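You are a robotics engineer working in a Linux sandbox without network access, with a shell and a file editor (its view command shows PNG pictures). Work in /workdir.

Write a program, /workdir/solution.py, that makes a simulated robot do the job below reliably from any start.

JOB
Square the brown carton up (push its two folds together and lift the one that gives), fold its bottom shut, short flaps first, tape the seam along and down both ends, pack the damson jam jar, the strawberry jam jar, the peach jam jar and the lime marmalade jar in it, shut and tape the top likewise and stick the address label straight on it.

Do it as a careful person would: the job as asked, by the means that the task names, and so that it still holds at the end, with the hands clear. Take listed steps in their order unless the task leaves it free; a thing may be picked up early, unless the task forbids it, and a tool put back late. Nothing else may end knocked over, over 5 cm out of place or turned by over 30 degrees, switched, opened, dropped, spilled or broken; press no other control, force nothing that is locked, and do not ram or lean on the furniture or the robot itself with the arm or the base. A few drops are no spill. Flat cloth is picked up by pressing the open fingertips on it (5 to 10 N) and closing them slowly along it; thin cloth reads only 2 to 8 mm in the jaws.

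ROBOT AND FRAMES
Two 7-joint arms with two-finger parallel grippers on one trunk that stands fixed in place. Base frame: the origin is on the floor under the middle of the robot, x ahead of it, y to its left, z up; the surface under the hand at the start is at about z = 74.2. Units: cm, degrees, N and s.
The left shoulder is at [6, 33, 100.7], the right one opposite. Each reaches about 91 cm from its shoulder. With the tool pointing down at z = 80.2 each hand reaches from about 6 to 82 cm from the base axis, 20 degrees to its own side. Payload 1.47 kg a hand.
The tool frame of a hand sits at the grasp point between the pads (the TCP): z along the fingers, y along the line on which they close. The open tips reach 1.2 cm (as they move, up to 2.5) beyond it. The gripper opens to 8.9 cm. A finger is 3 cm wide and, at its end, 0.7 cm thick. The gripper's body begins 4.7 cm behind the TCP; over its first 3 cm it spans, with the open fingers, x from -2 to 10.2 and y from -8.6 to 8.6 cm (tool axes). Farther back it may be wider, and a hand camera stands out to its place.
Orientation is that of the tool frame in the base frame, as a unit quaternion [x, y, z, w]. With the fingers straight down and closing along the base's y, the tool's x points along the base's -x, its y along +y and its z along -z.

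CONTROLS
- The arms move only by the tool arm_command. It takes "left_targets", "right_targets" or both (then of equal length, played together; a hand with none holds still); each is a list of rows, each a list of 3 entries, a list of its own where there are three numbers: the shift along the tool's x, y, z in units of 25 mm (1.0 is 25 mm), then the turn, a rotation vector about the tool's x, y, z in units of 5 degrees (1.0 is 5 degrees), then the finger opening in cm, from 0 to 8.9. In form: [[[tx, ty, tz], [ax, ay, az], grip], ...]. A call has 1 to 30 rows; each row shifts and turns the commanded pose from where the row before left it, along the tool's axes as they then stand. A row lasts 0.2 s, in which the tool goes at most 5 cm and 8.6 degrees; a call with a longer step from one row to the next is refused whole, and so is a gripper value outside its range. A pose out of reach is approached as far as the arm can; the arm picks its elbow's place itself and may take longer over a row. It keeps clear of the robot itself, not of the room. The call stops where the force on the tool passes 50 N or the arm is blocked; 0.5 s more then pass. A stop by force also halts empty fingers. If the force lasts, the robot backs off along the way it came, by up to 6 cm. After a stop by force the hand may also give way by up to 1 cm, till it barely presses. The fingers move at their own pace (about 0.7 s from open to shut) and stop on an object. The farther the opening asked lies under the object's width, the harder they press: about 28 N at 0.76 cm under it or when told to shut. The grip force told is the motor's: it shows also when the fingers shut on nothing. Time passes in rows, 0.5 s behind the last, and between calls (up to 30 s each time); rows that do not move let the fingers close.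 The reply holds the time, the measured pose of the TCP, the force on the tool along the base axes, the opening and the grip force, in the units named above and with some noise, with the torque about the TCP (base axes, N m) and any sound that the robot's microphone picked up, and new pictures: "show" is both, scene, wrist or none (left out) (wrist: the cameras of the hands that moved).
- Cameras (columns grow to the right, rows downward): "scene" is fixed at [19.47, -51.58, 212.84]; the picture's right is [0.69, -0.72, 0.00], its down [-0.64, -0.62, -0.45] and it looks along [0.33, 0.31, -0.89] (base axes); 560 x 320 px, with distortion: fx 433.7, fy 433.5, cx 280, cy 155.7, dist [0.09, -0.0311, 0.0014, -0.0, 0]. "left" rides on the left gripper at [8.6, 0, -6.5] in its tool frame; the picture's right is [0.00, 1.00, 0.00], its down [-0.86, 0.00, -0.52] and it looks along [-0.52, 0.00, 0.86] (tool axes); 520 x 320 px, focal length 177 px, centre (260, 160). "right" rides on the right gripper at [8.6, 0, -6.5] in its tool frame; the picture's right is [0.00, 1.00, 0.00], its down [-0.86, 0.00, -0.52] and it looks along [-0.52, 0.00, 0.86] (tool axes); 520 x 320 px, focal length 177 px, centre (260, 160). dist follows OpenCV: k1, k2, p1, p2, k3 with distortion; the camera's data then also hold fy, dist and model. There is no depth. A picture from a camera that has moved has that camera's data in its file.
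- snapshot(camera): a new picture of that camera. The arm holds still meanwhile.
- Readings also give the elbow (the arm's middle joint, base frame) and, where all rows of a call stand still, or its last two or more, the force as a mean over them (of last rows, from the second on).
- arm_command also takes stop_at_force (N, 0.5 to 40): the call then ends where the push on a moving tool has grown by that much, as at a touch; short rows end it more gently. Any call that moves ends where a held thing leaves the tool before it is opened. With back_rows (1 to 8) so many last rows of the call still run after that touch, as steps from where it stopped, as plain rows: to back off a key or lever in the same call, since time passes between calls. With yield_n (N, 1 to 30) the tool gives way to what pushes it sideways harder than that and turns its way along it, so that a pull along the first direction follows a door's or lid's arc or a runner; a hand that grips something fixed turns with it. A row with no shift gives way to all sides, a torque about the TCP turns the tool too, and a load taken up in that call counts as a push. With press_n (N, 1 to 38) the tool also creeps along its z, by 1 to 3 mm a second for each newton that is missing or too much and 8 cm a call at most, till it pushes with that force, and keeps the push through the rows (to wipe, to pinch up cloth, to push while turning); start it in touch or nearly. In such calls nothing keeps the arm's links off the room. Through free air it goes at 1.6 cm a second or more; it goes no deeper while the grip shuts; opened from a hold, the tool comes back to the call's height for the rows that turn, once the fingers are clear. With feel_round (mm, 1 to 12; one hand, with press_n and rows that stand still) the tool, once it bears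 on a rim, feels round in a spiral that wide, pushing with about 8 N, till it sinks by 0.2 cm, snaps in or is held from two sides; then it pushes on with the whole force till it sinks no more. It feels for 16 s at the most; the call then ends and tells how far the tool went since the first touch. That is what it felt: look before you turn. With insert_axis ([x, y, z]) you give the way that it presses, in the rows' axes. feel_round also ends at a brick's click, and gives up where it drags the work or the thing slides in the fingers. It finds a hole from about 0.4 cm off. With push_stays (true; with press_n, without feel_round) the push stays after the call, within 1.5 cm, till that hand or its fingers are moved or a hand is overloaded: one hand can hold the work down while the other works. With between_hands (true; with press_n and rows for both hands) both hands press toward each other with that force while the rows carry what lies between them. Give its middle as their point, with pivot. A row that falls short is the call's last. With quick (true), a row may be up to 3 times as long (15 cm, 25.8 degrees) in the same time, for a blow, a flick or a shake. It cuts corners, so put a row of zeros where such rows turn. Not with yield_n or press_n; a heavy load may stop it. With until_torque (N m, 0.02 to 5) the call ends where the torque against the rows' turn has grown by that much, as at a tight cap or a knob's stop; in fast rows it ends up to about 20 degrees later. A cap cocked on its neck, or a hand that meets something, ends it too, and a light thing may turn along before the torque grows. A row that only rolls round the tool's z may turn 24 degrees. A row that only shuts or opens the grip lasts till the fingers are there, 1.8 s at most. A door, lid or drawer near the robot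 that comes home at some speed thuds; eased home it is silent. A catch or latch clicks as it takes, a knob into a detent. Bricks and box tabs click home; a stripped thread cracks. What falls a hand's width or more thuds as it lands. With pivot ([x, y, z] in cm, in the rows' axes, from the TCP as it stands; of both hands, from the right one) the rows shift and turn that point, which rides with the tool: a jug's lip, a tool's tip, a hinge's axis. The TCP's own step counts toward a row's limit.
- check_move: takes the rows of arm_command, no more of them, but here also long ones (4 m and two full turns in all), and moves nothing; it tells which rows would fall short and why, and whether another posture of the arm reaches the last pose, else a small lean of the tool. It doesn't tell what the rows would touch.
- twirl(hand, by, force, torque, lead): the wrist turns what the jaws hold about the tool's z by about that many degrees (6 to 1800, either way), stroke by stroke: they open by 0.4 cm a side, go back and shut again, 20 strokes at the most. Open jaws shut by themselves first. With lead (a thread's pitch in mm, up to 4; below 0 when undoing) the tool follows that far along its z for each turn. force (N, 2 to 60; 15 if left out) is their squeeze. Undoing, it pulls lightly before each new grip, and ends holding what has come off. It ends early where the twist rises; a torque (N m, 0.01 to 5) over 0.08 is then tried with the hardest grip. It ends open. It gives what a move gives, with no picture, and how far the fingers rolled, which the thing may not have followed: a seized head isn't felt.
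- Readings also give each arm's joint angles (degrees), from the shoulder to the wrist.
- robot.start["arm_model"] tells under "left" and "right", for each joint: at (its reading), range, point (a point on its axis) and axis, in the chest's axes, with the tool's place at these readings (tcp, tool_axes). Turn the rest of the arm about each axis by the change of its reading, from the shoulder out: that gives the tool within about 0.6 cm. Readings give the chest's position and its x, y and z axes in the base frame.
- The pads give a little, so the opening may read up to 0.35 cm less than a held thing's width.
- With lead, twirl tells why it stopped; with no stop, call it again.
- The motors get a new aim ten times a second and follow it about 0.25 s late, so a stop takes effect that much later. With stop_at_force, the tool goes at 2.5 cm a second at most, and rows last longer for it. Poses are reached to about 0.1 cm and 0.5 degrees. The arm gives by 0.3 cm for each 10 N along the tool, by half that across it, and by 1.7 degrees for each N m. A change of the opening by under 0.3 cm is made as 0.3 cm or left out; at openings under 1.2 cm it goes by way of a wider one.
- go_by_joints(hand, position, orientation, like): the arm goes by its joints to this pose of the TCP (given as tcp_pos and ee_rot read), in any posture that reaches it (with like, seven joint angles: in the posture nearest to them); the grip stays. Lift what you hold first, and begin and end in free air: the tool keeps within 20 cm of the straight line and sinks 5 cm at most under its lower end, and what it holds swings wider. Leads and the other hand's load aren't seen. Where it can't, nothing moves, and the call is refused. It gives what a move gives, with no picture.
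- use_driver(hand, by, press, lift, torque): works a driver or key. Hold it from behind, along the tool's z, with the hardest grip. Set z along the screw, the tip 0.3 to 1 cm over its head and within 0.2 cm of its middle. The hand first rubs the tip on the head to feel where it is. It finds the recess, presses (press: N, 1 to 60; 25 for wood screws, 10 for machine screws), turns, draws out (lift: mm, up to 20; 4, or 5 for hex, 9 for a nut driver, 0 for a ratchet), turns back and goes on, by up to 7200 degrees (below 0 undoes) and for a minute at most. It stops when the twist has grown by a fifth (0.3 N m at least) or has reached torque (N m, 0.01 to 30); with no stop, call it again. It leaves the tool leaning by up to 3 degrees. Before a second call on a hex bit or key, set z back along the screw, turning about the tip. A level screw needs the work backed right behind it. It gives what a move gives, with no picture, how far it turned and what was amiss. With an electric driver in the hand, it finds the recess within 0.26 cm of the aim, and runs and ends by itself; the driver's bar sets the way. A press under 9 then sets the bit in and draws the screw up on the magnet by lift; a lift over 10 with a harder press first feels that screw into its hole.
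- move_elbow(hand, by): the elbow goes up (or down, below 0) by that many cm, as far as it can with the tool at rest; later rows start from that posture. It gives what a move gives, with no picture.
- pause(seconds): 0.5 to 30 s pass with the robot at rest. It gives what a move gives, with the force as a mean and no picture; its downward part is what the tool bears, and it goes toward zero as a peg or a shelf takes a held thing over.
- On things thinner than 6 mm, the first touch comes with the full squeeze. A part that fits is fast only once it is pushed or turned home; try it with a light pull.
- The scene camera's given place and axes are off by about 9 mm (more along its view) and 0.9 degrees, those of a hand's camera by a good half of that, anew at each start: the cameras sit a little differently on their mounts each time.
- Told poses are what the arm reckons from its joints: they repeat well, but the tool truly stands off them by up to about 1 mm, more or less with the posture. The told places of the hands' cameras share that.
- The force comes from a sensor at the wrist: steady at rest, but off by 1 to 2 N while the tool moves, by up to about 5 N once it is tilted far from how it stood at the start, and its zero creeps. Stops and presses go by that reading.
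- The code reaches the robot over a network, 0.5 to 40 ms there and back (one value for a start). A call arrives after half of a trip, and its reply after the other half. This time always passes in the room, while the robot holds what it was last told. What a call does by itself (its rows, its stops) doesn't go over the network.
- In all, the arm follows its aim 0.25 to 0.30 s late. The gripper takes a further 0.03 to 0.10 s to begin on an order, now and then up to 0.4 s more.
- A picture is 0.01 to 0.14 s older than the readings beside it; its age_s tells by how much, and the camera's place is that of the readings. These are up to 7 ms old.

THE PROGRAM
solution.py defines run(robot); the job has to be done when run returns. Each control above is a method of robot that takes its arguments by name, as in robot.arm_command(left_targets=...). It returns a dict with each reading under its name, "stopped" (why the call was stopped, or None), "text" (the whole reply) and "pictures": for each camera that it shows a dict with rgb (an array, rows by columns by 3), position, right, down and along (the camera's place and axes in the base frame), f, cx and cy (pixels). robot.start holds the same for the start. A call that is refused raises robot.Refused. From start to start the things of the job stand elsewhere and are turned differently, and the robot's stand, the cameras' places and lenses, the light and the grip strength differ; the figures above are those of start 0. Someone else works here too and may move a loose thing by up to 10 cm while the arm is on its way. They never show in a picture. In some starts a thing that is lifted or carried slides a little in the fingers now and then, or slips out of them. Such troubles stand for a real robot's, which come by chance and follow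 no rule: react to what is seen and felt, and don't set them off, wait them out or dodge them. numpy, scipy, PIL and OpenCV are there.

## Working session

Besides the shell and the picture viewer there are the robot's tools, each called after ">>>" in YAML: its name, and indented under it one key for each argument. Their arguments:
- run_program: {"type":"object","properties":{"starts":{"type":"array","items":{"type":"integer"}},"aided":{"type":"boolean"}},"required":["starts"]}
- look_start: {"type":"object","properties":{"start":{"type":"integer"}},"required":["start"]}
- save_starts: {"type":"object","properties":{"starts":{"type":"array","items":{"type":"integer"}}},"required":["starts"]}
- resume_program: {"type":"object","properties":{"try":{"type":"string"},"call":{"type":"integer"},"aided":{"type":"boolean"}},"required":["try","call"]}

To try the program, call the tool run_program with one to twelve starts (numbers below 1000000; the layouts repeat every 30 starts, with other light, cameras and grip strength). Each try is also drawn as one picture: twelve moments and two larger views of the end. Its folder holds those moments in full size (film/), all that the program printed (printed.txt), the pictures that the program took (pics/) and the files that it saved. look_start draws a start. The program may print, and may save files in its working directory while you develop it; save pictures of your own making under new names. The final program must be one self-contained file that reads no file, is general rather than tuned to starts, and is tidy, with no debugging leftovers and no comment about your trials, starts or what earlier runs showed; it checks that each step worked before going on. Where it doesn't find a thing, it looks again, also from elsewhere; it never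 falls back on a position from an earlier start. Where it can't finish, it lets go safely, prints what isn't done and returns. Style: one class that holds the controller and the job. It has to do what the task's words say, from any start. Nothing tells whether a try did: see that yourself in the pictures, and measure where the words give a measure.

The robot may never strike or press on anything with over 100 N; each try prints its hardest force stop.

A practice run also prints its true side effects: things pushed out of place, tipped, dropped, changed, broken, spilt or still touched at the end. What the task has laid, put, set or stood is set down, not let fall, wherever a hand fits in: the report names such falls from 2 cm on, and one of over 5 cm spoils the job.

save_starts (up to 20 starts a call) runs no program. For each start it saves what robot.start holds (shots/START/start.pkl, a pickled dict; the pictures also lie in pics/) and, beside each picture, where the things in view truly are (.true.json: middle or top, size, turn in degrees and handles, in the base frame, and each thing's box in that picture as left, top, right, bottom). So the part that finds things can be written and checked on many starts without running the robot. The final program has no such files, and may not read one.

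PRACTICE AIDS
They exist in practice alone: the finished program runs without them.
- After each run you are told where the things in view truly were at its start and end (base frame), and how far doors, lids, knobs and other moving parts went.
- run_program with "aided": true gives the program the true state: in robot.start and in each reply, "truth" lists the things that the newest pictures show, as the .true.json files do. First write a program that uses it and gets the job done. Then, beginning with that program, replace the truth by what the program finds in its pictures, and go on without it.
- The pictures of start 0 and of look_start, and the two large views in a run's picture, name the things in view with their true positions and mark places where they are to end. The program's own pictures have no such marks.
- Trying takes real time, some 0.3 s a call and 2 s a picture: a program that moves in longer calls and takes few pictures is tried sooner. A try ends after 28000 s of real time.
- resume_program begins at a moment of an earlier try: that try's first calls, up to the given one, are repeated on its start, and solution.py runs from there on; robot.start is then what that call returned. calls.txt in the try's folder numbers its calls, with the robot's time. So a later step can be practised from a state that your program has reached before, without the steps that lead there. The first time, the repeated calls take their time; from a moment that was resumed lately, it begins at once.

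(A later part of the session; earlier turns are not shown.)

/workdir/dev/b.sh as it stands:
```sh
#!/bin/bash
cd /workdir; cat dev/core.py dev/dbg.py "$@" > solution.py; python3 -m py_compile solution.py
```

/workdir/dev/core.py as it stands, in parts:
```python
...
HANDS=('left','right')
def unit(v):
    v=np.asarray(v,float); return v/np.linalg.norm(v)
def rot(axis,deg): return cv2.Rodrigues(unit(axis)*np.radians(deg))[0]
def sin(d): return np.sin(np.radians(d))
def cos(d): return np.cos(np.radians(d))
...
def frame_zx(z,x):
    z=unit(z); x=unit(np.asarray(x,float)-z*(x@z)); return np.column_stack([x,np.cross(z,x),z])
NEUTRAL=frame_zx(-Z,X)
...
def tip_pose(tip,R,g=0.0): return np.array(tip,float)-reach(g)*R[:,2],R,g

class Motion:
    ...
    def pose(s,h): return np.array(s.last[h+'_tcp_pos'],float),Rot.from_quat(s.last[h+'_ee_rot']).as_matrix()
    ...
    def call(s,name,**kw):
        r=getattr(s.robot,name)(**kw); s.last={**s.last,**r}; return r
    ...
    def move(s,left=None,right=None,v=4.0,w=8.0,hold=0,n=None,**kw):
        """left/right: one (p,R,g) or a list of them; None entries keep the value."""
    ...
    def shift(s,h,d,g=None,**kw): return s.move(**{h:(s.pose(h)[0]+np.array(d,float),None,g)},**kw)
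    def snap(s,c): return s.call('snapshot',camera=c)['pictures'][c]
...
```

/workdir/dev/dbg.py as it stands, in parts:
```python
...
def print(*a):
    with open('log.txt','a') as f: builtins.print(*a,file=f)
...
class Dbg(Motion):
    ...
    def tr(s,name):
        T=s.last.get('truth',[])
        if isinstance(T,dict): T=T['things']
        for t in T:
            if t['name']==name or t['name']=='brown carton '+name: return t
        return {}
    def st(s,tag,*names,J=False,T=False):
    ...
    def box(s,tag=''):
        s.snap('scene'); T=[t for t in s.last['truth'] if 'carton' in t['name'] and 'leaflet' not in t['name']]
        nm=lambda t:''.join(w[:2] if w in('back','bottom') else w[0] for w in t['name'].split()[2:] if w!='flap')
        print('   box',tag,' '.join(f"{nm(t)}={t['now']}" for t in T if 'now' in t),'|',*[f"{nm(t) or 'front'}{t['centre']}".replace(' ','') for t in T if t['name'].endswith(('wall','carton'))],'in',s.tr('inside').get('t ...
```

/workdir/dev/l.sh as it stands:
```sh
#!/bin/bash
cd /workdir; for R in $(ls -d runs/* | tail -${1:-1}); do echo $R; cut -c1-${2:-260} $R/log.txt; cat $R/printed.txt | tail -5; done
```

```bash
cd /workdir; dev/l.sh 1 250
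```

```text
runs/026_start0
[ 55.7 -14.9  85.8] [-0.03  1.    0.  ]
2 ready L [55.3,-1.5,94.1] F [-0.2,0.0,0.3] w0.0 [1,15,26,108,34,46,95] R [56.1,-28.3,94.0] F [0.2,-0.3,0.2] w0.0 [131,-14,-138,109,27,68,68]
3 short 15 L [55.5,-4.7,95.1] F [-0.4,3.5,0.2] w0.0 R [56.0,-25.1,95.2] F [0.4,-4.0,0.6] w0.0
   box  lbo=13.0 rbo=13.1 lw=87.6 rw=87.5 babo=0.0 fbo=0.1 baw=92.5 lt=0.0 rt=-0.0 | front[48.5,-14.8,86.1] lw[55.5,-4.7,86.1] rw[55.9,-25.1,86.1] baw[62.9,-15.0,86.1] in [55.7, -14.6, 90.0] -89.0
5 short 30 L [55.5,-6.4,95.0] F [0.0,3.7,0.4] w0.0 R [56.0,-23.4,94.9] F [-0.3,-4.3,1.3] w0.0
   box  rbo=29.4 lbo=27.3 rw=89.0 lw=89.0 babo=0.0 fbo=0.1 baw=91.0 rt=-0.0 lt=0.0 | front[48.6,-15.1,85.8] rw[56.0,-25.2,85.8] lw[55.5,-4.8,85.8] baw[62.9,-14.9,85.8] in [55.7, -14.9, 89.8] -88.0
7 short 45 L [55.4,-7.9,94.2] F [0.1,3.2,1.2] w0.0 R [55.9,-21.9,94.2] F [0.0,-3.8,1.6] w0.0
   box  lbo=42.5 rbo=44.4 lw=88.9 rw=88.9 babo=0.0 fbo=0.1 baw=91.1 rt=-0.0 lt=0.0 | front[48.5,-15.1,85.8] lw[55.4,-4.8,85.8] rw[56.0,-25.2,85.8] baw[62.9,-14.9,85.8] in [55.7, -14.9, 89.8] -88.0
9 short 60 L [55.5,-9.1,93.0] F [0.1,2.6,2.1] w0.0 R [55.8,-20.7,92.9] F [0.1,-3.2,2.0] w0.0
   box  lbo=58.1 rbo=59.4 babo=0.0 lw=88.9 rw=88.9 fbo=0.1 baw=91.1 lt=0.0 rt=-0.0 | front[48.5,-15.1,85.8] lw[55.4,-4.8,85.8] rw[56.0,-25.2,85.8] baw[62.8,-14.9,85.8] in [55.6, -14.9, 89.8] -88.0
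11 short 75 L [55.5,-9.6,92.0] F [0.3,1.3,4.8] w0.0 R [55.9,-20.2,92.0] F [-0.8,-2.8,4.8] w0.0
   box  lbo=68.5 rbo=69.7 lw=88.9 babo=0.0 rw=88.9 fbo=0.1 baw=91.1 lt=0.0 rt=-0.0 | front[48.5,-15.1,85.8] lw[55.4,-4.8,85.8] rw[56.0,-25.2,85.8] baw[62.9,-14.9,85.8] in [55.7, -14.9, 89.8] -88.0
13 short 90 L [55.5,-9.9,90.9] F [-0.3,2.3,4.6] w0.0 R [55.9,-19.9,90.9] F [0.8,-2.9,4.4] w0.0
   box  lbo=86.4 rbo=85.4 lw=88.9 rw=88.9 babo=0.0 fbo=0.1 baw=91.1 lt=0.0 rt=-0.0 | front[48.6,-15.1,85.8] lw[55.5,-4.8,85.8] rw[56.1,-25.2,85.8] baw[62.9,-14.9,85.8] in [55.7, -14.9, 89.8] -88.0
16 held 90 L [55.6,-9.8,90.9] F [-0.3,2.2,4.1] w0.0 R [55.8,-20.0,90.8] F [0.4,-2.7,4.6] w0.0
   box  lbo=86.0 rbo=87.3 lw=88.9 rw=88.9 babo=0.0 fbo=0.1 baw=91.1 lt=0.0 rt=-0.0 | front[48.6,-15.1,85.8] lw[55.5,-4.8,85.8] rw[56.1,-25.2,85.8] baw[62.9,-14.9,85.8] in [55.7, -14.9, 89.8] -88.0
   box released lbo=45.8 rbo=46.2 fbo=0.1 babo=0.0 lw=88.9 rw=88.9 baw=91.1 lt=0.0 rt=-0.0 | front[48.5,-15.1,85.8] lw[55.4,-4.8,85.8] rw[56.0,-25.2,85.8] baw[62.9,-14.9,85.8] in [55.7, -14.9, 89.8] -88.0
21 held 90 L [55.7,-9.8,91.1] F [-0.4,1.3,3.6] w0.0 R [55.9,-20.0,91.1] F [0.0,-1.5,4.1] w0.0
   box  lbo=82.7 rbo=83.0 lw=88.6 rw=88.6 babo=0.0 fbo=0.1 baw=91.4 lt=0.0 rt=-0.0 | front[48.6,-15.1,85.8] lw[55.4,-4.9,85.8] rw[56.1,-25.2,85.8] baw[62.9,-15.0,85.8] in [55.7, -14.9, 89.8] -88.0
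   box released lbo=47.0 rbo=46.9 babo=0.0 fbo=0.1 lw=88.6 rw=88.6 baw=91.4 lt=-0.0 rt=-0.0 | front[48.5,-15.1,85.8] lw[55.4,-4.9,85.8] rw[56.0,-25.2,85.8] baw[62.9,-15.0,85.8] in [55.7, -14.9, 89.8] -88.0
26 held 110 L [55.6,-10.0,89.8] F [-0.3,1.1,4.4] w0.0 R [55.9,-19.8,89.8] F [0.2,-1.7,4.5] w0.0
   box  lbo=100.9 rbo=101.0 lw=88.4 rw=88.4 babo=0.0 fbo=0.1 baw=91.6 lt=-0.0 rt=-0.0 | front[48.5,-15.1,85.8] lw[55.4,-4.8,85.8] rw[56.1,-25.2,85.8] baw[62.9,-15.0,85.8] in [55.7, -14.8, 89.8] -88.0
   box released lbo=53.3 rbo=53.6 babo=0.0 fbo=0.1 lw=88.4 rw=88.4 baw=91.6 lt=-0.0 rt=-0.0 | front[48.4,-15.1,85.8] lw[55.3,-4.8,85.8] rw[55.9,-25.2,85.8] baw[62.8,-15.0,85.8] in [55.6, -14.8, 89.8] -88.0
31 held 110 L [55.7,-10.0,89.7] F [0.5,0.9,4.1] w0.0 R [55.9,-19.8,89.7] F [-0.2,-1.0,3.7] w0.0
   box  lbo=102.9 rbo=102.9 lw=88.4 rw=88.4 babo=0.0 fbo=0.1 baw=91.6 lt=-0.0 rt=-0.0 | front[48.5,-15.1,85.8] lw[55.3,-4.8,85.8] rw[56.0,-25.2,85.8] baw[62.8,-15.0,85.8] in [55.6, -14.8, 89.8] -88.0
   box released lbo=61.1 rbo=60.9 babo=0.0 fbo=0.1 lw=88.4 rw=88.4 baw=91.6 lt=-0.0 rt=-0.0 | front[48.4,-15.1,85.8] lw[55.2,-4.8,85.8] rw[55.9,-25.2,85.8] baw[62.8,-14.9,85.8] in [55.6, -14.8, 89.8] -88.0
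   box later lbo=61.1 rbo=60.9 babo=0.0 fbo=0.1 lw=88.4 rw=88.4 baw=91.6 lt=-0.0 rt=-0.0 | front[48.4,-15.1,85.8] lw[55.2,-4.8,85.8] rw[55.9,-25.2,85.8] baw[62.8,-14.9,85.8] in [55.6, -14.8, 89.8] -88.0
```

```bash
cd /workdir
cat > dev/flap.py <<'E'
SIDE={'left':1,'right':-1}
def up(P,dz): return (P[0]+dz*Z,)+tuple(P[1:])
def lean(toward,tilt,x):
    return frame_zx(-sin(tilt)*unit(toward)-cos(tilt)*Z,x)
def boxpose(b):
    b.snap('scene'); l,r=np.array(b.tr('left wall')['centre']),np.array(b.tr('right wall')['centre']); u=unit(r-l)
    if u[0]<0: u=-u
    return (l+r)/2,u,np.cross(Z,u)
def push(hinge,out,R,phi,r=4.6):
    d=cos(phi)*Z-sin(phi)*out; n=cos(phi)*out+sin(phi)*Z
    flat=np.degrees(np.arctan2(-R[2,2],-R[:,2]@out)); r+=1.5*(1-cos(phi-flat))*np.sign(flat-phi)
    return tip_pose(hinge+min(r,5.6)*d+n*(0.38+1.5*abs(n@R[:,0])+0.7*abs(n@R[:,1])),R,0)
def shorts(b,over):
    c,u,v=boxpose(b); R={'left':lean(-u,35,u),'right':lean(u,0,u)}
    P=lambda h,phi:push(c-SIDE[h]*10*u+4.2*Z,-SIDE[h]*u,R[h],phi)
    def go(phis,**k): b.move(**{h:[P(h,p) for p in phis] for h in HANDS},**k)
    b.move(**{h:[up(P(h,-18),10),P(h,-18)] for h in HANDS}); b.st('ready',J=True)
    for phis in((0,15,30,45),(60,75,90),np.linspace(90,over,3)[1:]):
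        go(phis,v=1.2); b.st('short %d'%phis[-1]); b.box()
    b.call('pause',seconds=15)
    go((over-15,over-30,over-45,over-60),v=1.5)
    b.move(left=(b.pose('left')[0]+10*Z-8*u+6*v,),right=(b.pose('right')[0]+8*Z,)); b.box('released')
def longs(b):
    c,u,v=boxpose(b); RR=lean(u,0,-v); RL=lean(rot(Z,30)@v,50,Z)
    both=lambda h,g:tip_pose(c-2.4*v+(4.58+h)*Z,RR,g)
    L=lambda phi:push(c+7*v-2*u+4.58*Z,v,RL,phi,4.9)
    b.move(left=[up(L(-20),8),L(-20)],right=[both(10,8.9),both(4.5,8.9)]); b.st('ready',J=True)
    b.move(right=[both(3,8.9),both(1.5,8.2),both(-0.3,7.8)],v=1); b.st('both'); b.box()
    for phis in((0,15,30),(45,60,72)):
        b.move(left=[L(p) for p in phis],v=1.2); b.st('left %d'%phis[-1]); b.box()
    b.move(right=(b.pose('right')[0]+2*Z,),v=1); b.box()
    b.move(right=both(10,7.8)); RR=lean(-v,25,-v); Rp=lambda phi:push(c-7*v-2*u+4.58*Z,-v,RR,phi,4.9)
    b.move(right=[up(Rp(-20),7),Rp(-20)]); b.st('ready',J=True); b.box()
    for phis in((0,15,30,45),(60,75,93)):
        b.move(right=[Rp(p) for p in phis],left=[L(max(p,72)) for p in phis],v=1.2); b.st('right %d'%phis[-1]); b.box()
    b.call('pause',seconds=15)
    b.move(right=[Rp(p) for p in(80,65,50,35)],left=[L(p) for p in(80,65,50,35)],v=1.5)
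    b.move(left=(b.pose('left')[0]+8*Z+3*v,),right=(b.pose('right')[0]+12*Z-10*v,)); b.box('released')
def hold(b):
    c,u,v=boxpose(b); R=lean(-u,50,Z)
    P=lambda h,g:tip_pose(c-6*u+(4.96+h)*Z+1.5*R[:,0],R,g)
    b.move(left=[P(9,6.5),P(4.5,6.5)]); b.move(left=[P(3,5.8),P(1.5,4.6),P(0.5,4)],v=1); b.move(left=P(-0.15,4),v=0.3,hold=3); b.st('hold',J=True); b.box(); b.snap('left')
E
cat > dev/e15.py <<'E'
def run(robot):
    b=Dbg(robot); shorts(b,118); longs(b); hold(b)
E
dev/b.sh dev/flap.py dev/e15.py
```

```text
(no output)
```

>>> resume_program:
  try: "025_start0"
  call: 50
  aided: true

```text
start 0: the program ran to its end; ended at 155 s after 39 calls; force stops 0; side effects: jam carton left bottom is still touched; picture: runs/027_start0/film.png
truly, at the start (base frame, cm): brown carton middle [60.0, -11.0, 74.4], turned -90.0 degrees; damson jam jar middle [53.1, 16.0, 77.1], turned -117.0 degrees; brown carton inside top [56.0, -11.0, 81.5], turned -90.0 degrees; strawberry jam jar middle [47.0, 5.7, 77.2], turned 133.0 degrees; peach jam jar middle [49.5, 25.4, 77.1], turned 138.0 degrees; lime marmalade jar middle [63.3, 19.9, 77.1], turned 174.0 degrees; address label middle [71.0, 13.0, 81.5], turned -90.0 degrees; brown carton left bottom flap middle [52.3, -8.0, 75.0], turned to 0.0 degrees (shut 90.0, open 0.0); brown carton front bottom flap middle [51.9, -11.0, 74.4], turned to 0.0 degrees (shut 90.0, open 0.0); brown carton back bottom flap middle [51.9, -25.0, 75.3], turned to 0.0 degrees (shut 90.0, open 0.0); brown carton left wall middle [60.0, -8.0, 75.0], turned to 2.0 degrees (shut 90.0, open 0.0); brown carton back wall middle [60.0, -25.0, 75.3], turned to 178.0 degrees (shut 90.0, open 0.0); brown carton left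 top flap middle [67.7, -8.0, 75.0], turned to 0.0 degrees (shut 90.0, open 0.0); brown carton front top flap middle [68.1, -11.0, 74.4], turned to 0.0 degrees (shut 90.0, open 0.0); brown carton back top flap middle [68.1, -25.0, 75.3], turned to 0.0 degrees (shut 90.0, open 0.0)
truly, at the end (base frame, cm): brown carton middle [52.6, -29.2, 85.9], turned -13.0 degrees; damson jam jar middle [53.1, 16.0, 77.1], turned -117.0 degrees; brown carton inside top [54.2, -22.2, 89.8], turned -13.0 degrees; strawberry jam jar middle [47.0, 5.6, 77.2], turned 131.0 degrees; peach jam jar middle [49.5, 25.4, 77.1], turned 138.0 degrees; lime marmalade jar middle [63.3, 19.9, 77.1], turned 174.0 degrees; address label middle [71.0, 13.0, 81.5], turned -90.0 degrees; brown carton left bottom flap middle [47.9, -20.9, 90.4], turned to 83.8 degrees (shut 90.0, open 0.0); brown carton left wall middle [44.5, -20.0, 85.8], turned to 87.6 degrees (shut 90.0, open 0.0); brown carton front bottom flap middle [52.6, -29.1, 94.0], turned to 1.5 degrees (shut 90.0, open 0.0); brown carton back bottom flap middle [56.3, -15.4, 94.0], turned to 1.3 degrees (shut 90.0, open 0.0); brown carton back wall middle [56.3, -15.3, 85.9], turned to 92.3 degrees (shut 90.0, open 0.0); brown carton right bottom flap middle [61.2, -23.6, 91.4], turned to 67.5 degrees (shut 90.0, open 0.0); brown carton left top flap middle [44.5, -20.0, 78.1], turned to 0.0 degrees (shut 90.0, open 0.0); brown carton front top flap middle [52.6, -29.2, 77.7], turned to 0.5 degrees (shut 90.0, open 0.0); brown carton back top flap middle [56.3, -15.3, 77.7], turned to 0.7 degrees (shut 90.0, open 0.0)
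truly, parts that move: brown carton left bottom flap turns from 90 (shut) to 0 (open) degrees: 0 at the start, 0 to 110.4 on the way, 83.8 at the end; brown carton front bottom flap turns from 90 (shut) to 0 (open) degrees: 0 at the start, -0.7 to 1.5 on the way, 1.5 at the end; brown carton back bottom flap turns from 90 (shut) to 0 (open) degrees: 0 at the start, 0 to 9.3 on the way, 1.3 at the end; brown carton left wall turns from 90 (shut) to 0 (open) degrees: 2 at the start, 2 to 88.7 on the way, 87.6 at the end; brown carton back wall turns from 90 (shut) to 0 (open) degrees: 178 at the start, 91.3 to 178 on the way, 92.3 at the end; brown carton left top flap turns from 90 (shut) to 0 (open) degrees: 0 at the start, 0 to 0 on the way, 0 at the end; brown carton front top flap turns from 90 (shut) to 0 (open) degrees: 0 at the start, 0 to 3.1 on the way, 0.5 at the end; brown carton back top flap turns from 90 (shut) to 0 (open) degrees: 0 at the start, -0.5 to 0.7 on the way, 0.7 at the end
```

```bash
cd /workdir; dev/l.sh 1 220 | sed 's/| front.* in /| in /'
```

```text
runs/027_start0
2 ready L [44.4,-12.1,94.7] F [0.4,0.1,0.3] w0.0 [-55,-15,106,124,-9,21,40] R [69.1,-22.5,94.7] F [-0.3,-0.6,-0.1] w0.0 [160,-45,-128,64,-34,84,48]
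3 short 45 L [50.1,-14.5,93.8] F [-2.3,1.8,1.2] w0.0 R [63.9,-20.3,94.7] F [3.3,-1.2,2.0] w0.0
   box  lbo=47.5 rbo=37.3 lw=88.7 fbo=0.0 babo=0.0 rw=88.7 baw=91.3 lt=0.0 rt=-0.0 | in [56.1, -17.1, 89.8] -23.0
5 short 90 L [51.7,-15.2,91.5] F [-1.8,1.3,4.1] w0.0 R [61.7,-19.3,90.4] F [1.5,0.0,2.9] w0.0
   box  rbo=87.0 lbo=84.6 lw=88.6 rw=88.6 babo=0.0 fbo=0.0 baw=91.4 rt=-0.0 lt=0.0 | in [56.3, -17.1, 89.8] -23.0
7 short 118 L [51.6,-15.1,89.9] F [1.2,-0.8,3.9] w0.0 R [61.8,-19.3,88.9] F [-1.5,1.0,5.1] w0.0
   box  lbo=109.1 rbo=112.6 lw=88.6 rw=88.6 babo=0.0 fbo=0.0 baw=91.4 rt=-0.0 lt=0.0 | in [56.3, -17.0, 89.8] -23.0
   box released rbo=67.5 fbo=0.0 babo=0.0 lbo=65.8 rw=88.7 lw=88.7 baw=91.3 rt=-0.0 lt=0.0 ft=0.4 | in None None
14 ready L [58.7,-6.5,95.0] F [0.0,-0.1,0.3] w0.0 [-38,71,87,105,-49,36,-30] R [55.4,-19.3,94.9] F [-0.1,-0.3,0.1] w8.9 [148,-12,-129,107,-10,64,136]
15 both L [58.7,-6.5,95.1] F [0.0,-0.2,0.4] w0.0 R [55.5,-19.3,90.2] F [-0.3,-0.9,2.5] w7.8
   box  fbo=0.0 babo=0.0 rbo=88.0 lbo=88.2 baw=91.3 rw=88.7 lw=88.7 ft=0.4 rt=-0.0 lt=0.0 | in None None
17 left 30 L [56.7,-11.5,95.2] F [0.3,2.7,1.5] w0.0 R [55.5,-19.4,90.2] F [-0.6,-2.3,2.8] w7.8
   box  babo=9.3 lbo=88.0 fbo=0.0 rbo=87.9 baw=92.8 lw=87.2 rw=87.2 ft=3.1 lt=0.0 rt=-0.0 | in None None
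19 left 72 L [55.8,-13.7,93.1] F [1.0,2.0,2.3] w0.0 R [55.5,-19.3,90.2] F [-0.4,-1.5,1.9] w7.8
   box  babo=6.0 lbo=88.1 rbo=88.1 baw=92.6 fbo=0.0 lw=87.4 rw=87.4 ft=2.8 lt=0.0 rt=-0.0 | in None None
   box  babo=1.5 lbo=69.6 rbo=71.9 baw=92.5 fbo=0.0 lw=87.5 rw=87.5 lt=0.0 ft=2.0 rt=-0.0 | in [54.7, -21.9, 89.8] -15.0
24 ready L [55.7,-13.7,93.0] F [0.0,-0.4,0.4] w0.0 [-27,68,81,104,-54,28,-21] R [50.3,-26.3,94.9] F [0.2,-0.4,0.4] w0.0 [139,13,-144,131,38,58,88]
   box  babo=1.3 fbo=-0.7 lbo=65.8 baw=92.5 rbo=67.7 lw=87.5 bat=-0.5 rw=87.5 lt=0.0 rt=-0.0 | in [54.1, -22.7, 89.8] -12.0
26 right 45 L [55.7,-13.7,93.1] F [0.0,-0.1,0.5] w0.0 R [53.0,-20.0,94.6] F [0.1,-0.4,0.3] w0.0
   box  babo=1.3 lbo=65.8 fbo=-0.7 baw=92.5 rbo=67.7 lw=87.5 rw=87.5 lt=0.0 ft=1.8 rt=-0.0 | in [54.1, -22.7, 89.8] -12.0
28 right 93 L [55.6,-14.0,91.7] F [0.1,-0.1,0.4] w0.0 R [53.6,-18.4,91.2] F [-0.1,-0.7,0.6] w0.0
   box  babo=1.3 lbo=65.8 baw=92.3 rbo=67.5 fbo=1.5 lw=87.7 rw=87.7 lt=0.0 ft=0.5 rt=-0.0 | in [54.2, -22.2, 89.8] -13.0
   box released babo=1.3 fbo=1.5 baw=92.3 lbo=65.8 rbo=67.5 lw=87.7 rw=87.7 bat=0.7 lt=0.0 | in [54.2, -22.2, 89.8] -13.0
37 hold L [49.6,-21.2,91.8] F [1.3,-0.4,1.6] w4.0 [24,33,44,99,-89,52,103] R [48.8,-30.1,107.2] F [-0.1,-0.6,0.3] w0.0 [136,19,-152,117,34,79,90]
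   box  lbo=83.8 lw=87.6 fbo=1.5 babo=1.3 baw=92.3 rbo=67.5 lt=0.0 bat=0.7 rw=87.6 | in [54.2, -22.2, 89.8] -13.0
```

```bash
cd /workdir
grep -n . runs/027_start0/calls.txt | sed -n 58,68p
python3 - <<'E'
s=open('dev/flap.py').read()
s=s.replace("both=lambda h,g:tip_pose(c-2.4*v+(4.58+h)*Z,RR,g)\n    L=lambda phi:push(c+7*v-2*u+4.58*Z,v,RL,phi,4.9)",
"both=lambda h,g:tip_pose(c-2.0*v+(4.58+h)*Z,RR,g)\n    L=lambda phi:push(c+7*v+4.58*Z,v,RL,phi,np.interp(phi,[0,45,90],[5.2,4.2,4.6]))")
s=s.replace("both(-0.3,7.8)],v=1)","both(-0.3,7.4),both(-1.8,7.6),both(-3.2,8.6)],v=1)")
s=s.replace("for phis in((0,15,30),(45,60,72)):","for phis in((0,8),(15,),(22,),(30,),(45,),(60,72)):")
s=s.replace("b.move(right=(b.pose('right')[0]+2*Z,),v=1); b.box()","b.move(right=[both(-1.8,7.6),both(-0.3,7.4),both(2,7.4)],v=1); b.box()")
open('dev/flap.py','w').write(s)
E
cat > dev/e15.py <<'E'
def run(robot):
    b=Dbg(robot); longs(b); hold(b)
E
dev/b.sh dev/flap.py dev/e15.py
```

```text
58:58 94.1 s snapshot
59:59 109.7 s pause
60:60 111.4 s arm_command
61:61 112.8 s arm_command
62:62 112.9 s snapshot
63:63 112.9 s snapshot
64:64 116.8 s arm_command
65:65 118.4 s arm_command
66:66 118.4 s snapshot
67:67 120.1 s arm_command
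68:68 120.2 s snapshot
```

>>> resume_program:
  try: "027_start0"
  call: 62
  aided: true

```text
start 0: the program ran to its end; ended at 160 s after 35 calls; force stops 0; side effects: jam carton left bottom is still touched; picture: runs/028_start0/film.png
truly, at the start (base frame, cm): brown carton middle [60.0, -11.0, 74.4], turned -90.0 degrees; damson jam jar middle [53.1, 16.0, 77.1], turned -117.0 degrees; brown carton inside top [56.0, -11.0, 81.5], turned -90.0 degrees; strawberry jam jar middle [47.0, 5.7, 77.2], turned 133.0 degrees; peach jam jar middle [49.5, 25.4, 77.1], turned 138.0 degrees; lime marmalade jar middle [63.3, 19.9, 77.1], turned 174.0 degrees; address label middle [71.0, 13.0, 81.5], turned -90.0 degrees; brown carton left bottom flap middle [52.3, -8.0, 75.0], turned to 0.0 degrees (shut 90.0, open 0.0); brown carton front bottom flap middle [51.9, -11.0, 74.4], turned to 0.0 degrees (shut 90.0, open 0.0); brown carton back bottom flap middle [51.9, -25.0, 75.3], turned to 0.0 degrees (shut 90.0, open 0.0); brown carton left wall middle [60.0, -8.0, 75.0], turned to 2.0 degrees (shut 90.0, open 0.0); brown carton back wall middle [60.0, -25.0, 75.3], turned to 178.0 degrees (shut 90.0, open 0.0); brown carton left top flap middle [67.7, -8.0, 75.0], turned to 0.0 degrees (shut 90.0, open 0.0); brown carton front top flap middle [68.1, -11.0, 74.4], turned to 0.0 degrees (shut 90.0, open 0.0); brown carton back top flap middle [68.1, -25.0, 75.3], turned to 0.0 degrees (shut 90.0, open 0.0)
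truly, at the end (base frame, cm): brown carton middle [50.8, -29.2, 85.9], turned -21.0 degrees; damson jam jar middle [53.1, 16.0, 77.1], turned -117.0 degrees; brown carton inside top [53.3, -22.5, 89.8], turned -21.0 degrees; strawberry jam jar middle [47.0, 5.6, 77.2], turned 131.0 degrees; peach jam jar middle [49.5, 25.4, 77.1], turned 138.0 degrees; lime marmalade jar middle [63.3, 19.9, 77.1], turned 174.0 degrees; address label middle [71.0, 13.0, 81.5], turned -90.0 degrees; brown carton left bottom flap middle [47.3, -20.3, 90.4], turned to 83.9 degrees (shut 90.0, open 0.0); brown carton left wall middle [44.1, -18.9, 85.8], turned to 87.6 degrees (shut 90.0, open 0.0); brown carton front bottom flap middle [50.8, -29.1, 94.0], turned to 1.5 degrees (shut 90.0, open 0.0); brown carton back bottom flap middle [56.3, -16.1, 94.0], turned to 1.4 degrees (shut 90.0, open 0.0); brown carton back wall middle [56.4, -16.0, 85.9], turned to 92.4 degrees (shut 90.0, open 0.0); brown carton right bottom flap middle [60.0, -24.9, 91.3], turned to 69.4 degrees (shut 90.0, open 0.0); brown carton left top flap middle [44.1, -18.9, 78.1], turned to -0.0 degrees (shut 90.0, open 0.0); brown carton front top flap middle [50.8, -29.2, 77.7], turned to 0.6 degrees (shut 90.0, open 0.0); brown carton back top flap middle [56.4, -16.0, 77.7], turned to 0.6 degrees (shut 90.0, open 0.0)
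truly, parts that move: brown carton left bottom flap turns from 90 (shut) to 0 (open) degrees: 0 at the start, 0 to 116.2 on the way, 83.9 at the end; brown carton front bottom flap turns from 90 (shut) to 0 (open) degrees: 0 at the start, -0.2 to 1.8 on the way, 1.5 at the end; brown carton back bottom flap turns from 90 (shut) to 0 (open) degrees: 0 at the start, 0 to 13.7 on the way, 1.4 at the end; brown carton left wall turns from 90 (shut) to 0 (open) degrees: 2 at the start, 2 to 88.7 on the way, 87.6 at the end; brown carton back wall turns from 90 (shut) to 0 (open) degrees: 178 at the start, 91.3 to 178 on the way, 92.4 at the end; brown carton left top flap turns from 90 (shut) to 0 (open) degrees: 0 at the start, 0 to 0 on the way, -0 at the end; brown carton front top flap turns from 90 (shut) to 0 (open) degrees: 0 at the start, 0 to 14.2 on the way, 0.6 at the end; brown carton back top flap turns from 90 (shut) to 0 (open) degrees: 0 at the start, -5.3 to 0.7 on the way, 0.6 at the end
```

```bash
cd /workdir; dev/l.sh 1 220 | sed 's/| front\(\S*\).* in /| \1 in /'
```

```text
runs/028_start0
2 ready L [60.6,-7.3,95.1] F [-0.3,-0.2,0.6] w0.0 [-34,71,86,100,-47,37,-32] R [55.5,-18.8,94.8] F [-0.3,-0.1,0.6] w8.9 [150,-13,-130,106,-10,64,137]
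3 both L [60.6,-7.3,95.1] F [-0.1,-0.2,0.4] w0.0 R [55.6,-19.0,87.3] F [0.0,-0.3,4.4] w8.6
   box  babo=0.0 fbo=0.0 rbo=116.5 lbo=115.6 baw=91.3 rw=88.7 lw=88.7 ft=0.4 bat=0.5 | [53.4,-23.7,85.8] in [56.2, -17.1, 89.8] -23.0
5 left 8 L [59.5,-10.0,95.8] F [1.0,0.7,0.1] w0.0 R [55.6,-19.1,87.3] F [-0.5,-0.9,4.6] w8.6
   box  babo=3.0 rbo=116.6 fbo=0.0 lbo=115.8 baw=91.3 rw=88.7 lw=88.7 ft=0.7 bat=0.4 | [53.4,-23.7,85.8] in [56.2, -17.1, 89.8] -23.0
7 left 15 L [59.2,-10.8,95.8] F [0.8,2.9,2.5] w0.0 R [55.6,-19.1,87.3] F [-1.0,-2.1,4.4] w8.6
   box  babo=9.2 rbo=116.9 lbo=116.1 fbo=0.0 baw=91.4 rw=88.6 lw=88.6 ft=1.6 bat=0.2 | [53.4,-23.8,85.8] in [56.2, -17.2, 89.8] -23.0
9 left 22 L [59.0,-11.4,95.4] F [2.1,3.0,4.2] w0.0 R [55.6,-19.2,87.3] F [-1.2,-2.7,4.3] w8.6
   box  babo=13.7 rbo=117.1 lbo=116.2 fbo=0.0 baw=91.5 rw=88.5 lw=88.5 ft=2.5 bat=-0.2 | [53.3,-24.0,85.8] in [56.1, -17.4, 89.8] -23.0
11 left 30 L [58.5,-12.1,94.7] F [1.3,3.5,4.0] w0.0 R [55.6,-19.2,87.2] F [-1.1,-2.1,4.1] w8.6
   box  babo=13.2 rbo=116.8 lbo=116.1 fbo=0.0 baw=91.7 rw=88.3 lw=88.3 ft=6.4 bat=-0.3 | [52.9,-24.9,85.8] in [55.6, -18.3, 89.8] -22.0
13 left 45 L [58.3,-12.8,94.2] F [2.0,5.5,5.7] w0.0 R [55.6,-19.2,87.2] F [-1.7,-3.3,3.7] w8.6
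   box  babo=13.0 rbo=116.6 lbo=116.1 baw=92.9 fbo=0.0 rw=87.1 lw=87.1 ft=9.2 bat=-0.8 | [52.7,-25.6,85.8] in [55.3, -19.0, 89.8] -22.0
15 left 72 L [58.4,-13.5,93.6] F [4.4,14.5,13.5] w0.0 R [55.6,-19.6,87.1] F [-5.6,-10.5,4.1] w8.6
   box  babo=12.3 rbo=116.6 lbo=116.1 baw=93.1 fbo=0.2 rw=86.9 lw=86.9 bat=-5.3 rt=-0.0 | [52.4,-26.3,85.6] in [55.1, -19.7, 89.7] -22.0
   box  babo=1.5 rbo=71.8 lbo=70.9 baw=92.0 fbo=0.3 rw=88.0 lw=88.0 bat=-1.1 rt=-0.0 | [51.2,-28.3,85.8] in [54.0, -21.7, 89.8] -22.0
  !! 19 stopped in row 3 (right hand): the arm was blocked (hand on the other arm); the commanded pose is now the measured one [] [[154.4, -16.8, -130.2, 98.9, -17.0, 80.9, 142.9]]
20 ready L [57.0,-15.1,95.8] F [0.0,-0.2,0.5] w0.0 [-25,67,82,100,-52,28,-24] R [50.4,-26.0,94.7] F [-0.5,-0.6,0.9] w0.0 [140,13,-145,132,40,57,85]
   box  fbo=-0.2 babo=1.4 lbo=69.0 rbo=69.5 baw=92.2 lw=87.8 rw=87.8 bat=-1.0 lt=-0.0 rt=-0.0 | baw[56.3,-16.3,85.8] lw[44.0,-19.3,85.8] rw[63.0,-26.5,85.8] in [53.3, -22.9, 89.8] -21.0
22 right 45 L [57.7,-14.1,93.0] F [-0.1,-0.2,0.3] w0.0 R [53.0,-20.1,94.5] F [-0.2,-0.5,0.1] w0.0
   box  babo=1.4 lbo=69.0 fbo=-0.2 baw=92.2 rbo=69.5 lw=87.8 rw=87.8 bat=-1.0 lt=-0.0 | [50.7,-29.6,85.8] in [53.3, -22.9, 89.8] -21.0
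24 right 93 L [57.5,-14.5,91.8] F [0.1,-0.3,0.6] w0.0 R [53.7,-18.5,91.2] F [0.1,-0.4,0.3] w0.0
   box  babo=1.4 lbo=69.0 baw=92.3 rbo=69.5 fbo=1.8 lw=87.7 rw=87.7 bat=0.7 lt=-0.0 | [50.8,-29.2,85.8] in [53.3, -22.5, 89.8] -21.0
   box released babo=1.4 fbo=1.5 baw=92.3 lbo=69.0 rbo=69.4 rw=87.7 lw=87.7 bat=0.6 rt=-0.0 lt=-0.0 | baw[56.4,-16.0,85.8] rw[63.1,-26.2,85.8] lw[44.1,-18.9,85.8] in [53.3, -22.5, 89.8] -21.0
33 hold L [48.9,-20.7,91.8] F [1.3,-0.4,1.1] w4.0 [18,30,45,105,-92,43,101] R [48.6,-30.1,107.1] F [-0.1,-0.5,0.4] w0.0 [133,20,-150,117,35,80,88]
   box  lbo=83.9 lw=87.6 fbo=1.5 babo=1.4 baw=92.4 rbo=69.4 lt=-0.0 bat=0.6 rw=87.6 rt=-0.0 | lw[44.1,-18.9,85.8] baw[56.4,-16.0,85.9] rw[63.1,-26.2,85.9] in [53.3, -22.5, 89.8] -21.0
```

```bash
cd /workdir
python3 - <<'E'
s=open('dev/flap.py').read()
s=s[:s.index('def longs')]+'''def longs(b):
    c,u,v=boxpose(b); RR=lean(u,0,-v)
    both=lambda h,g:tip_pose(c-2.4*v+(4.58+h)*Z,RR,g)
    def pinch(phi,g,back=0):
        d=cos(phi)*Z-sin(phi)*v; n=cos(phi)*v+sin(phi)*Z; R=frame_zx(sin(60)*u-cos(60)*d,d)
        return tip_pose(c+7*v+4.58*Z+0.19*n-7*u+4.9*d-back*R[:,2],R,0)[:2]+(g,)
    b.move(left=[up(pinch(0,3.5,7),5),pinch(0,3.5,7)],right=[both(10,8.9),both(4.5,8.9)])
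    b.move(right=[both(3,8.9),both(1.5,8.2),both(-0.4,7.6)],v=1); b.st('both'); b.box()
    b.move(left=pinch(0,3.5),v=2); b.move(left=pinch(0,0),n=4); b.st('pinch',J=True); b.box()
    for phis in((10,20),(30,40),(48,56)):
        b.move(left=[pinch(p,0) for p in phis],w=5); b.st('left %d'%phis[-1],J=True,T=True); b.box()
    b.move(right=both(2,7.6),v=1); b.box()
    b.move(right=both(10,7.6)); RR=lean(-v,25,-v); Rp=lambda phi,s:push(c-7*v+s*u+4.58*Z,-v,RR,phi,4.9)
    b.move(right=[up(Rp(-20,-2),7),Rp(-20,-2)]); b.st('ready',J=True); b.box()
    for phis in((0,15,30),(45,60,75)):
        b.move(right=[Rp(p,-2) for p in phis],v=1.2); b.st('right %d'%phis[-1],T=True); b.box()
    b.move(right=[Rp(p,-2) for p in(60,45,25)]+[Rp(p,4.5) for p in(25,45,60,75,90,96)],v=1.5); b.st('right held'); b.box()
    b.move(left=[pinch(p,0) for p in(48,40,30)],w=5); b.move(left=pinch(30,2.5),n=3); b.move(left=pinch(30,2.5,6),v=2); b.box('let go')
    R=lean(-u,50,Z)
    def P(phi):
        t=7-5.2*sin(phi)+0.38*cos(phi); h=4.58+5.2*cos(phi)+0.38*sin(phi)
        return tip_pose(c-6*u+h*Z+1.5*R[:,0],R,min(8.9,2*t))
    b.move(left=[up(P(20),4),P(20)]); b.st('over',J=True); b.box()
    for phis in((30,45,60),(75,90,93)):
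        b.move(left=[P(p) for p in phis],v=0.8,hold=2); b.st('hold'); b.box()
    b.move(right=(b.pose('right')[0]+12*Z-10*v,)); b.st('free',J=True); b.box(); b.snap('left')
'''
open('dev/flap.py','w').write(s)
E
cat > dev/e15.py <<'E'
def run(robot):
    b=Dbg(robot); longs(b)
E
dev/b.sh dev/flap.py dev/e15.py
```

```text
(no output)
```

>>> resume_program:
  try: "027_start0"
  call: 62
  aided: true

```text
start 0: the program ran to its end; ended at 149 s after 37 calls; force stops 0; side effects: jam carton back bottom is still touched; jam carton front bottom is still touched; picture: runs/029_start0/film.png
truly, at the start (base frame, cm): brown carton middle [60.0, -11.0, 74.4], turned -90.0 degrees; damson jam jar middle [53.1, 16.0, 77.1], turned -117.0 degrees; brown carton inside top [56.0, -11.0, 81.5], turned -90.0 degrees; strawberry jam jar middle [47.0, 5.7, 77.2], turned 133.0 degrees; peach jam jar middle [49.5, 25.4, 77.1], turned 138.0 degrees; lime marmalade jar middle [63.3, 19.9, 77.1], turned 174.0 degrees; address label middle [71.0, 13.0, 81.5], turned -90.0 degrees; brown carton left bottom flap middle [52.3, -8.0, 75.0], turned to 0.0 degrees (shut 90.0, open 0.0); brown carton front bottom flap middle [51.9, -11.0, 74.4], turned to 0.0 degrees (shut 90.0, open 0.0); brown carton back bottom flap middle [51.9, -25.0, 75.3], turned to 0.0 degrees (shut 90.0, open 0.0); brown carton left wall middle [60.0, -8.0, 75.0], turned to 2.0 degrees (shut 90.0, open 0.0); brown carton back wall middle [60.0, -25.0, 75.3], turned to 178.0 degrees (shut 90.0, open 0.0); brown carton left top flap middle [67.7, -8.0, 75.0], turned to 0.0 degrees (shut 90.0, open 0.0); brown carton front top flap middle [68.1, -11.0, 74.4], turned to 0.0 degrees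 (shut 90.0, open 0.0); brown carton back top flap middle [68.1, -25.0, 75.3], turned to 0.0 degrees (shut 90.0, open 0.0)
truly, at the end (base frame, cm): brown carton middle [53.7, -23.7, 85.9], turned -21.0 degrees; damson jam jar middle [53.1, 16.0, 77.1], turned -117.0 degrees; brown carton inside top [56.3, -17.0, 89.8], turned -21.0 degrees; strawberry jam jar middle [47.0, 5.6, 77.2], turned 131.0 degrees; peach jam jar middle [49.5, 25.4, 77.1], turned 138.0 degrees; lime marmalade jar middle [63.3, 19.9, 77.1], turned 174.0 degrees; address label middle [71.0, 13.0, 81.5], turned -90.0 degrees; brown carton left bottom flap middle [50.3, -14.8, 90.0], turned to 89.7 degrees (shut 90.0, open 0.0); brown carton left wall middle [47.0, -13.4, 85.8], turned to 88.1 degrees (shut 90.0, open 0.0); brown carton front bottom flap middle [55.0, -20.4, 90.4], turned to 89.8 degrees (shut 90.0, open 0.0); brown carton back bottom flap middle [58.0, -13.8, 90.4], turned to 89.9 degrees (shut 90.0, open 0.0); brown carton back wall middle [59.3, -10.5, 85.9], turned to 91.9 degrees (shut 90.0, open 0.0); brown carton right bottom flap middle [62.7, -19.4, 90.1], turned to 89.7 degrees (shut 90.0, open 0.0); brown carton left top flap middle [47.0, -13.4, 78.1], turned to 0.0 degrees (shut 90.0, open 0.0); brown carton front top flap middle [53.7, -23.7, 77.7], turned to 0.2 degrees (shut 90.0, open 0.0); brown carton right wall middle [66.0, -20.8, 85.9], turned to 88.1 degrees (shut 90.0, open 0.0)
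truly, parts that move: brown carton left bottom flap turns from 90 (shut) to 0 (open) degrees: 0 at the start, 0 to 90.1 on the way, 89.7 at the end; brown carton front bottom flap turns from 90 (shut) to 0 (open) degrees: 0 at the start, 0 to 90.2 on the way, 89.8 at the end; brown carton back bottom flap turns from 90 (shut) to 0 (open) degrees: 0 at the start, -0.3 to 90.1 on the way, 89.9 at the end; brown carton left wall turns from 90 (shut) to 0 (open) degrees: 2 at the start, 2 to 89.5 on the way, 88.1 at the end; brown carton back wall turns from 90 (shut) to 0 (open) degrees: 178 at the start, 90.5 to 178 on the way, 91.9 at the end; brown carton left top flap turns from 90 (shut) to 0 (open) degrees: 0 at the start, 0 to 0 on the way, 0 at the end; brown carton front top flap turns from 90 (shut) to 0 (open) degrees: 0 at the start, -0.6 to 1.1 on the way, 0.2 at the end; brown carton back top flap turns from 90 (shut) to 0 (open) degrees: 0 at the start, 0 to 1.5 on the way, 1.5 at the end
```

```bash
cd /workdir; dev/l.sh 1 220 | sed 's/| .* in /| in /'
```

```text
runs/029_start0
3 both L [47.2,-5.3,98.9] F [0.9,-0.3,0.1] w3.5 R [55.5,-19.4,90.0] F [0.2,-0.7,2.4] w7.6
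   box  fbo=0.0 rbo=89.6 lbo=89.9 babo=0.0 baw=91.3 rw=88.7 lw=88.7 ft=0.4 bat=0.4 | in [56.3, -17.1, 89.8] -23.0
6 pinch L [52.8,-7.7,95.3] F [1.5,-1.4,0.3] w0.4 [-82,-14,121,119,-123,8,142] R [55.5,-19.3,90.0] F [-0.4,0.7,2.1] w7.6 [150,-15,-131,111,-14,58,138]
   box  fbo=0.0 rbo=90.1 lbo=90.1 babo=-0.3 baw=91.1 rw=88.9 lw=88.9 ft=0.4 bat=0.7 | in [56.2, -17.0, 89.8] -23.0
8 left 20 L [52.2,-9.3,95.0] F [1.1,1.1,2.6] w0.4 T [-0.14,0.34,-0.02] [-70,-21,113,121,-93,17,105] R [55.5,-19.4,90.0] F [0.1,-0.7,2.2] w7.6 T [0.06,0.0,0.01] [150,-16,-131,111,-14,58,138]
   box  fbo=0.0 rbo=89.7 lbo=89.9 babo=19.3 baw=91.2 lw=88.8 rw=88.8 ft=0.5 bat=0.5 | in [56.3, -17.0, 89.8] -24.0
10 left 40 L [51.5,-10.7,94.2] F [2.3,0.5,2.8] w0.4 T [-0.07,0.13,0.09] [-67,-29,117,118,-81,28,85] R [55.5,-19.4,90.0] F [-0.7,-0.3,2.0] w7.6 T [0.03,0.01,0.01] [150,-15,-131,111,-14,58,138]
   box  fbo=0.0 lbo=89.9 rbo=89.7 babo=40.1 lw=89.0 baw=91.0 rw=89.0 ft=0.4 bat=0.5 | in [56.3, -17.0, 89.8] -23.0
12 left 56 L [51.1,-11.6,93.2] F [1.6,0.7,1.6] w0.4 T [-0.1,0.1,0.28] [-68,-36,121,114,-77,36,73] R [55.5,-19.4,90.0] F [0.1,-0.9,2.2] w7.6 T [0.06,0.01,-0.02] [150,-16,-131,111,-14,58,138]
   box  lbo=89.9 fbo=0.0 babo=56.2 rbo=89.6 lw=88.7 baw=91.3 rw=88.7 ft=1.0 lt=0.0 | in [56.2, -17.1, 89.8] -23.0
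   box  lbo=86.5 fbo=0.0 babo=56.0 rbo=88.0 lw=88.8 baw=91.2 rw=88.8 lt=0.0 ft=1.0 | in [56.2, -17.2, 89.8] -24.0
17 ready L [51.2,-11.7,93.2] F [0.8,0.5,1.7] w0.4 [-68,-36,121,114,-77,36,74] R [50.3,-26.0,95.0] F [0.1,-0.1,-0.1] w0.0 [139,14,-144,131,38,57,88]
   box  lbo=86.5 fbo=0.0 lw=88.8 babo=56.1 baw=91.2 lt=0.0 rbo=88.0 bat=0.4 ft=0.9 | in [56.2, -17.2, 89.8] -24.0
19 right 30 L [51.4,-11.2,93.2] F [2.5,4.6,0.4] w0.4 T [-0.02,0.06,0.39] R [52.5,-21.7,95.6] F [-1.5,-6.5,1.0] w0.0 T [0.05,-0.05,0.0]
   box  fbo=22.1 lbo=86.5 lw=88.7 babo=56.7 baw=91.3 rbo=88.1 lt=0.0 rw=88.7 bat=1.2 | in [56.5, -16.6, 89.8] -23.0
21 right 75 L [51.3,-11.2,93.2] F [1.9,4.5,0.4] w0.4 T [-0.01,0.05,0.32] R [53.7,-18.6,92.6] F [-0.4,-4.9,4.3] w0.0 T [-0.03,0.01,0.01]
   box  fbo=65.0 lbo=88.4 lw=89.0 babo=56.7 rbo=87.9 baw=91.0 rw=89.0 lt=0.0 ft=1.1 | in [56.5, -16.7, 89.8] -23.0
23 right held L [51.3,-11.4,93.2] F [2.1,3.5,0.9] w0.4 R [59.7,-20.8,91.1] F [-1.8,-3.8,7.9] w0.0
   box  lbo=89.7 fbo=90.0 rbo=89.7 lw=89.5 babo=56.4 rw=89.5 baw=90.5 lt=0.0 ft=-0.6 | in [56.6, -16.8, 89.8] -23.0
   box let go rbo=89.7 fbo=90.0 babo=30.9 rw=89.4 lbo=89.7 lw=89.4 baw=90.6 rt=-0.0 ft=0.1 | in [56.5, -16.9, 89.8] -22.0
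29 over L [51.7,-15.2,96.6] F [0.7,-0.3,0.0] w8.9 [-85,-23,127,115,-41,5,69] R [59.8,-20.7,91.1] F [0.5,-1.8,7.1] w0.0 [144,-11,-137,117,20,42,104]
   box  rbo=89.7 fbo=90.0 lbo=89.7 babo=31.4 rw=89.4 lw=89.4 baw=90.6 rt=-0.0 ft=0.1 | in [56.5, -16.9, 89.8] -22.0
31 hold L [51.9,-15.1,94.7] F [2.0,0.3,4.4] w5.4 R [59.7,-20.7,91.1] F [-0.4,-2.2,7.1] w0.0
   box  rbo=89.7 fbo=90.0 lbo=89.7 babo=54.5 rw=88.5 lw=88.5 baw=91.5 rt=-0.0 ft=0.1 | in [56.4, -17.0, 89.8] -22.0
33 hold L [51.9,-15.3,91.9] F [3.0,-0.7,6.7] w3.6 R [59.7,-20.7,91.1] F [-0.3,-1.9,7.1] w0.0
   box  lbo=89.9 rbo=89.9 fbo=90.2 lw=88.1 babo=90.1 rw=88.1 baw=91.9 lt=0.0 rt=-0.0 | in [56.3, -17.0, 89.8] -21.0
35 free L [51.8,-15.3,91.9] F [2.5,-0.8,7.0] w3.6 [-82,-29,123,117,-45,0,77] R [55.6,-29.9,102.6] F [-0.4,-0.3,0.4] w0.0 [129,5,-138,111,30,68,93]
   box  lbo=89.7 lw=88.1 fbo=89.8 babo=89.9 baw=91.9 rbo=89.7 lt=0.0 bat=1.5 ft=0.2 | in [56.3, -17.0, 89.8] -21.0
```

```bash
cd /workdir
cat > dev/gun.py <<'E'
def gun_in_hand(b):
    b.snap('scene'); t=b.tr('red tape gun')
    if not t: b.snap('right'); t=b.tr('red tape gun')
    p,R=b.pose('right'); c=R.T@(np.array(t['centre'])-p); d=R.T@(np.array(t['centre'])-t['handles'][0])
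    sag=np.degrees(np.arctan2(d[2],d[0])); S=rot(Y,-sag); print('   sag %.1f'%sag,'centre',c,'d',d,'roller',c+S@[14.1,5,0])
    return c+S@[14.1,5,0],S
def take_gun(b,c,yaw,u,v,at):
    G=rot(Z,yaw); grip=c-4.0*G[:,0]-1.74*G[:,1]; R0=G@NEUTRAL
    r=b.call('go_by_joints',hand='right',position=list(grip+22*Z),orientation=list(Rot.from_matrix(R0).as_quat()),like=[20,10,-35,105,15,70,-30]); b.st('over gun',J=True)
    b.move(right=(None,None,6.5),n=3); b.move(right=(grip,R0,6.5),v=2); b.move(right=(None,None,0),n=5); b.st('grip',T=True); b.snap('right'); gun_in_hand(b)
    b.move(right=(grip+10*Z,),v=5); gun_in_hand(b); b.snap('right')
    b.move(right=(grip+26*Z,frame_zx(v,u)),v=5,w=8.4); gun_in_hand(b); b.snap('right'); b.st('level',J=True,T=True)
E
cat > dev/e16.py <<'E'
def run(robot):
    b=Dbg(robot); c,u,v=boxpose(b); print(c,u); top=c+4.96*Z
    b.shift('left',-0.25*Z,hold=3); b.st('press')
    take_gun(b,np.array([63.4,-48.3,76.9]),5,u,v,None)
    roller,S=gun_in_hand(b)
    def gun(s,h,psi,t=0):
        R=frame_zx(v,u*sin(psi)-Z*cos(psi))@S.T; return top+s*u+h*Z+t*v-R@roller,R,0
    b.move(right=[gun(13,6,45,-14),gun(13,4,5,-12)],w=6); roller,S=gun_in_hand(b); b.snap('right')
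    b.move(right=[gun(13,3,5),gun(13,-4.5,3)],v=2); b.st('behind',J=True,T=True); b.snap('left'); gun_in_hand(b)
    b.move(right=gun(10.5,-4.5,3),stop_at_force=3); b.st('touch',T=True); b.box()
    p,R=b.pose('right'); s0=(p+R@roller-top)@u; print('s0',s0)
    for h in(-4.5,-3,-1.5,0):
        b.move(right=gun(s0-0.2,h,3),v=0.5,hold=2); b.st('wall %g'%h,T=True)
    b.snap('left')
    for a in(30,60,90):
        b.move(right=gun(s0-1.2+1.0*cos(a),1.0*sin(a),3+a/6),v=0.3,w=3,hold=2); b.st('edge %g'%a,T=True)
    for s in(8,6,4):
        b.move(right=gun(s,0.95,18),v=0.6,hold=2); b.st('top %g'%s,T=True)
    b.snap('left'); b.box(); gun_in_hand(b)
E
dev/b.sh dev/flap.py dev/gun.py dev/e16.py
```

```text
(no output)
```

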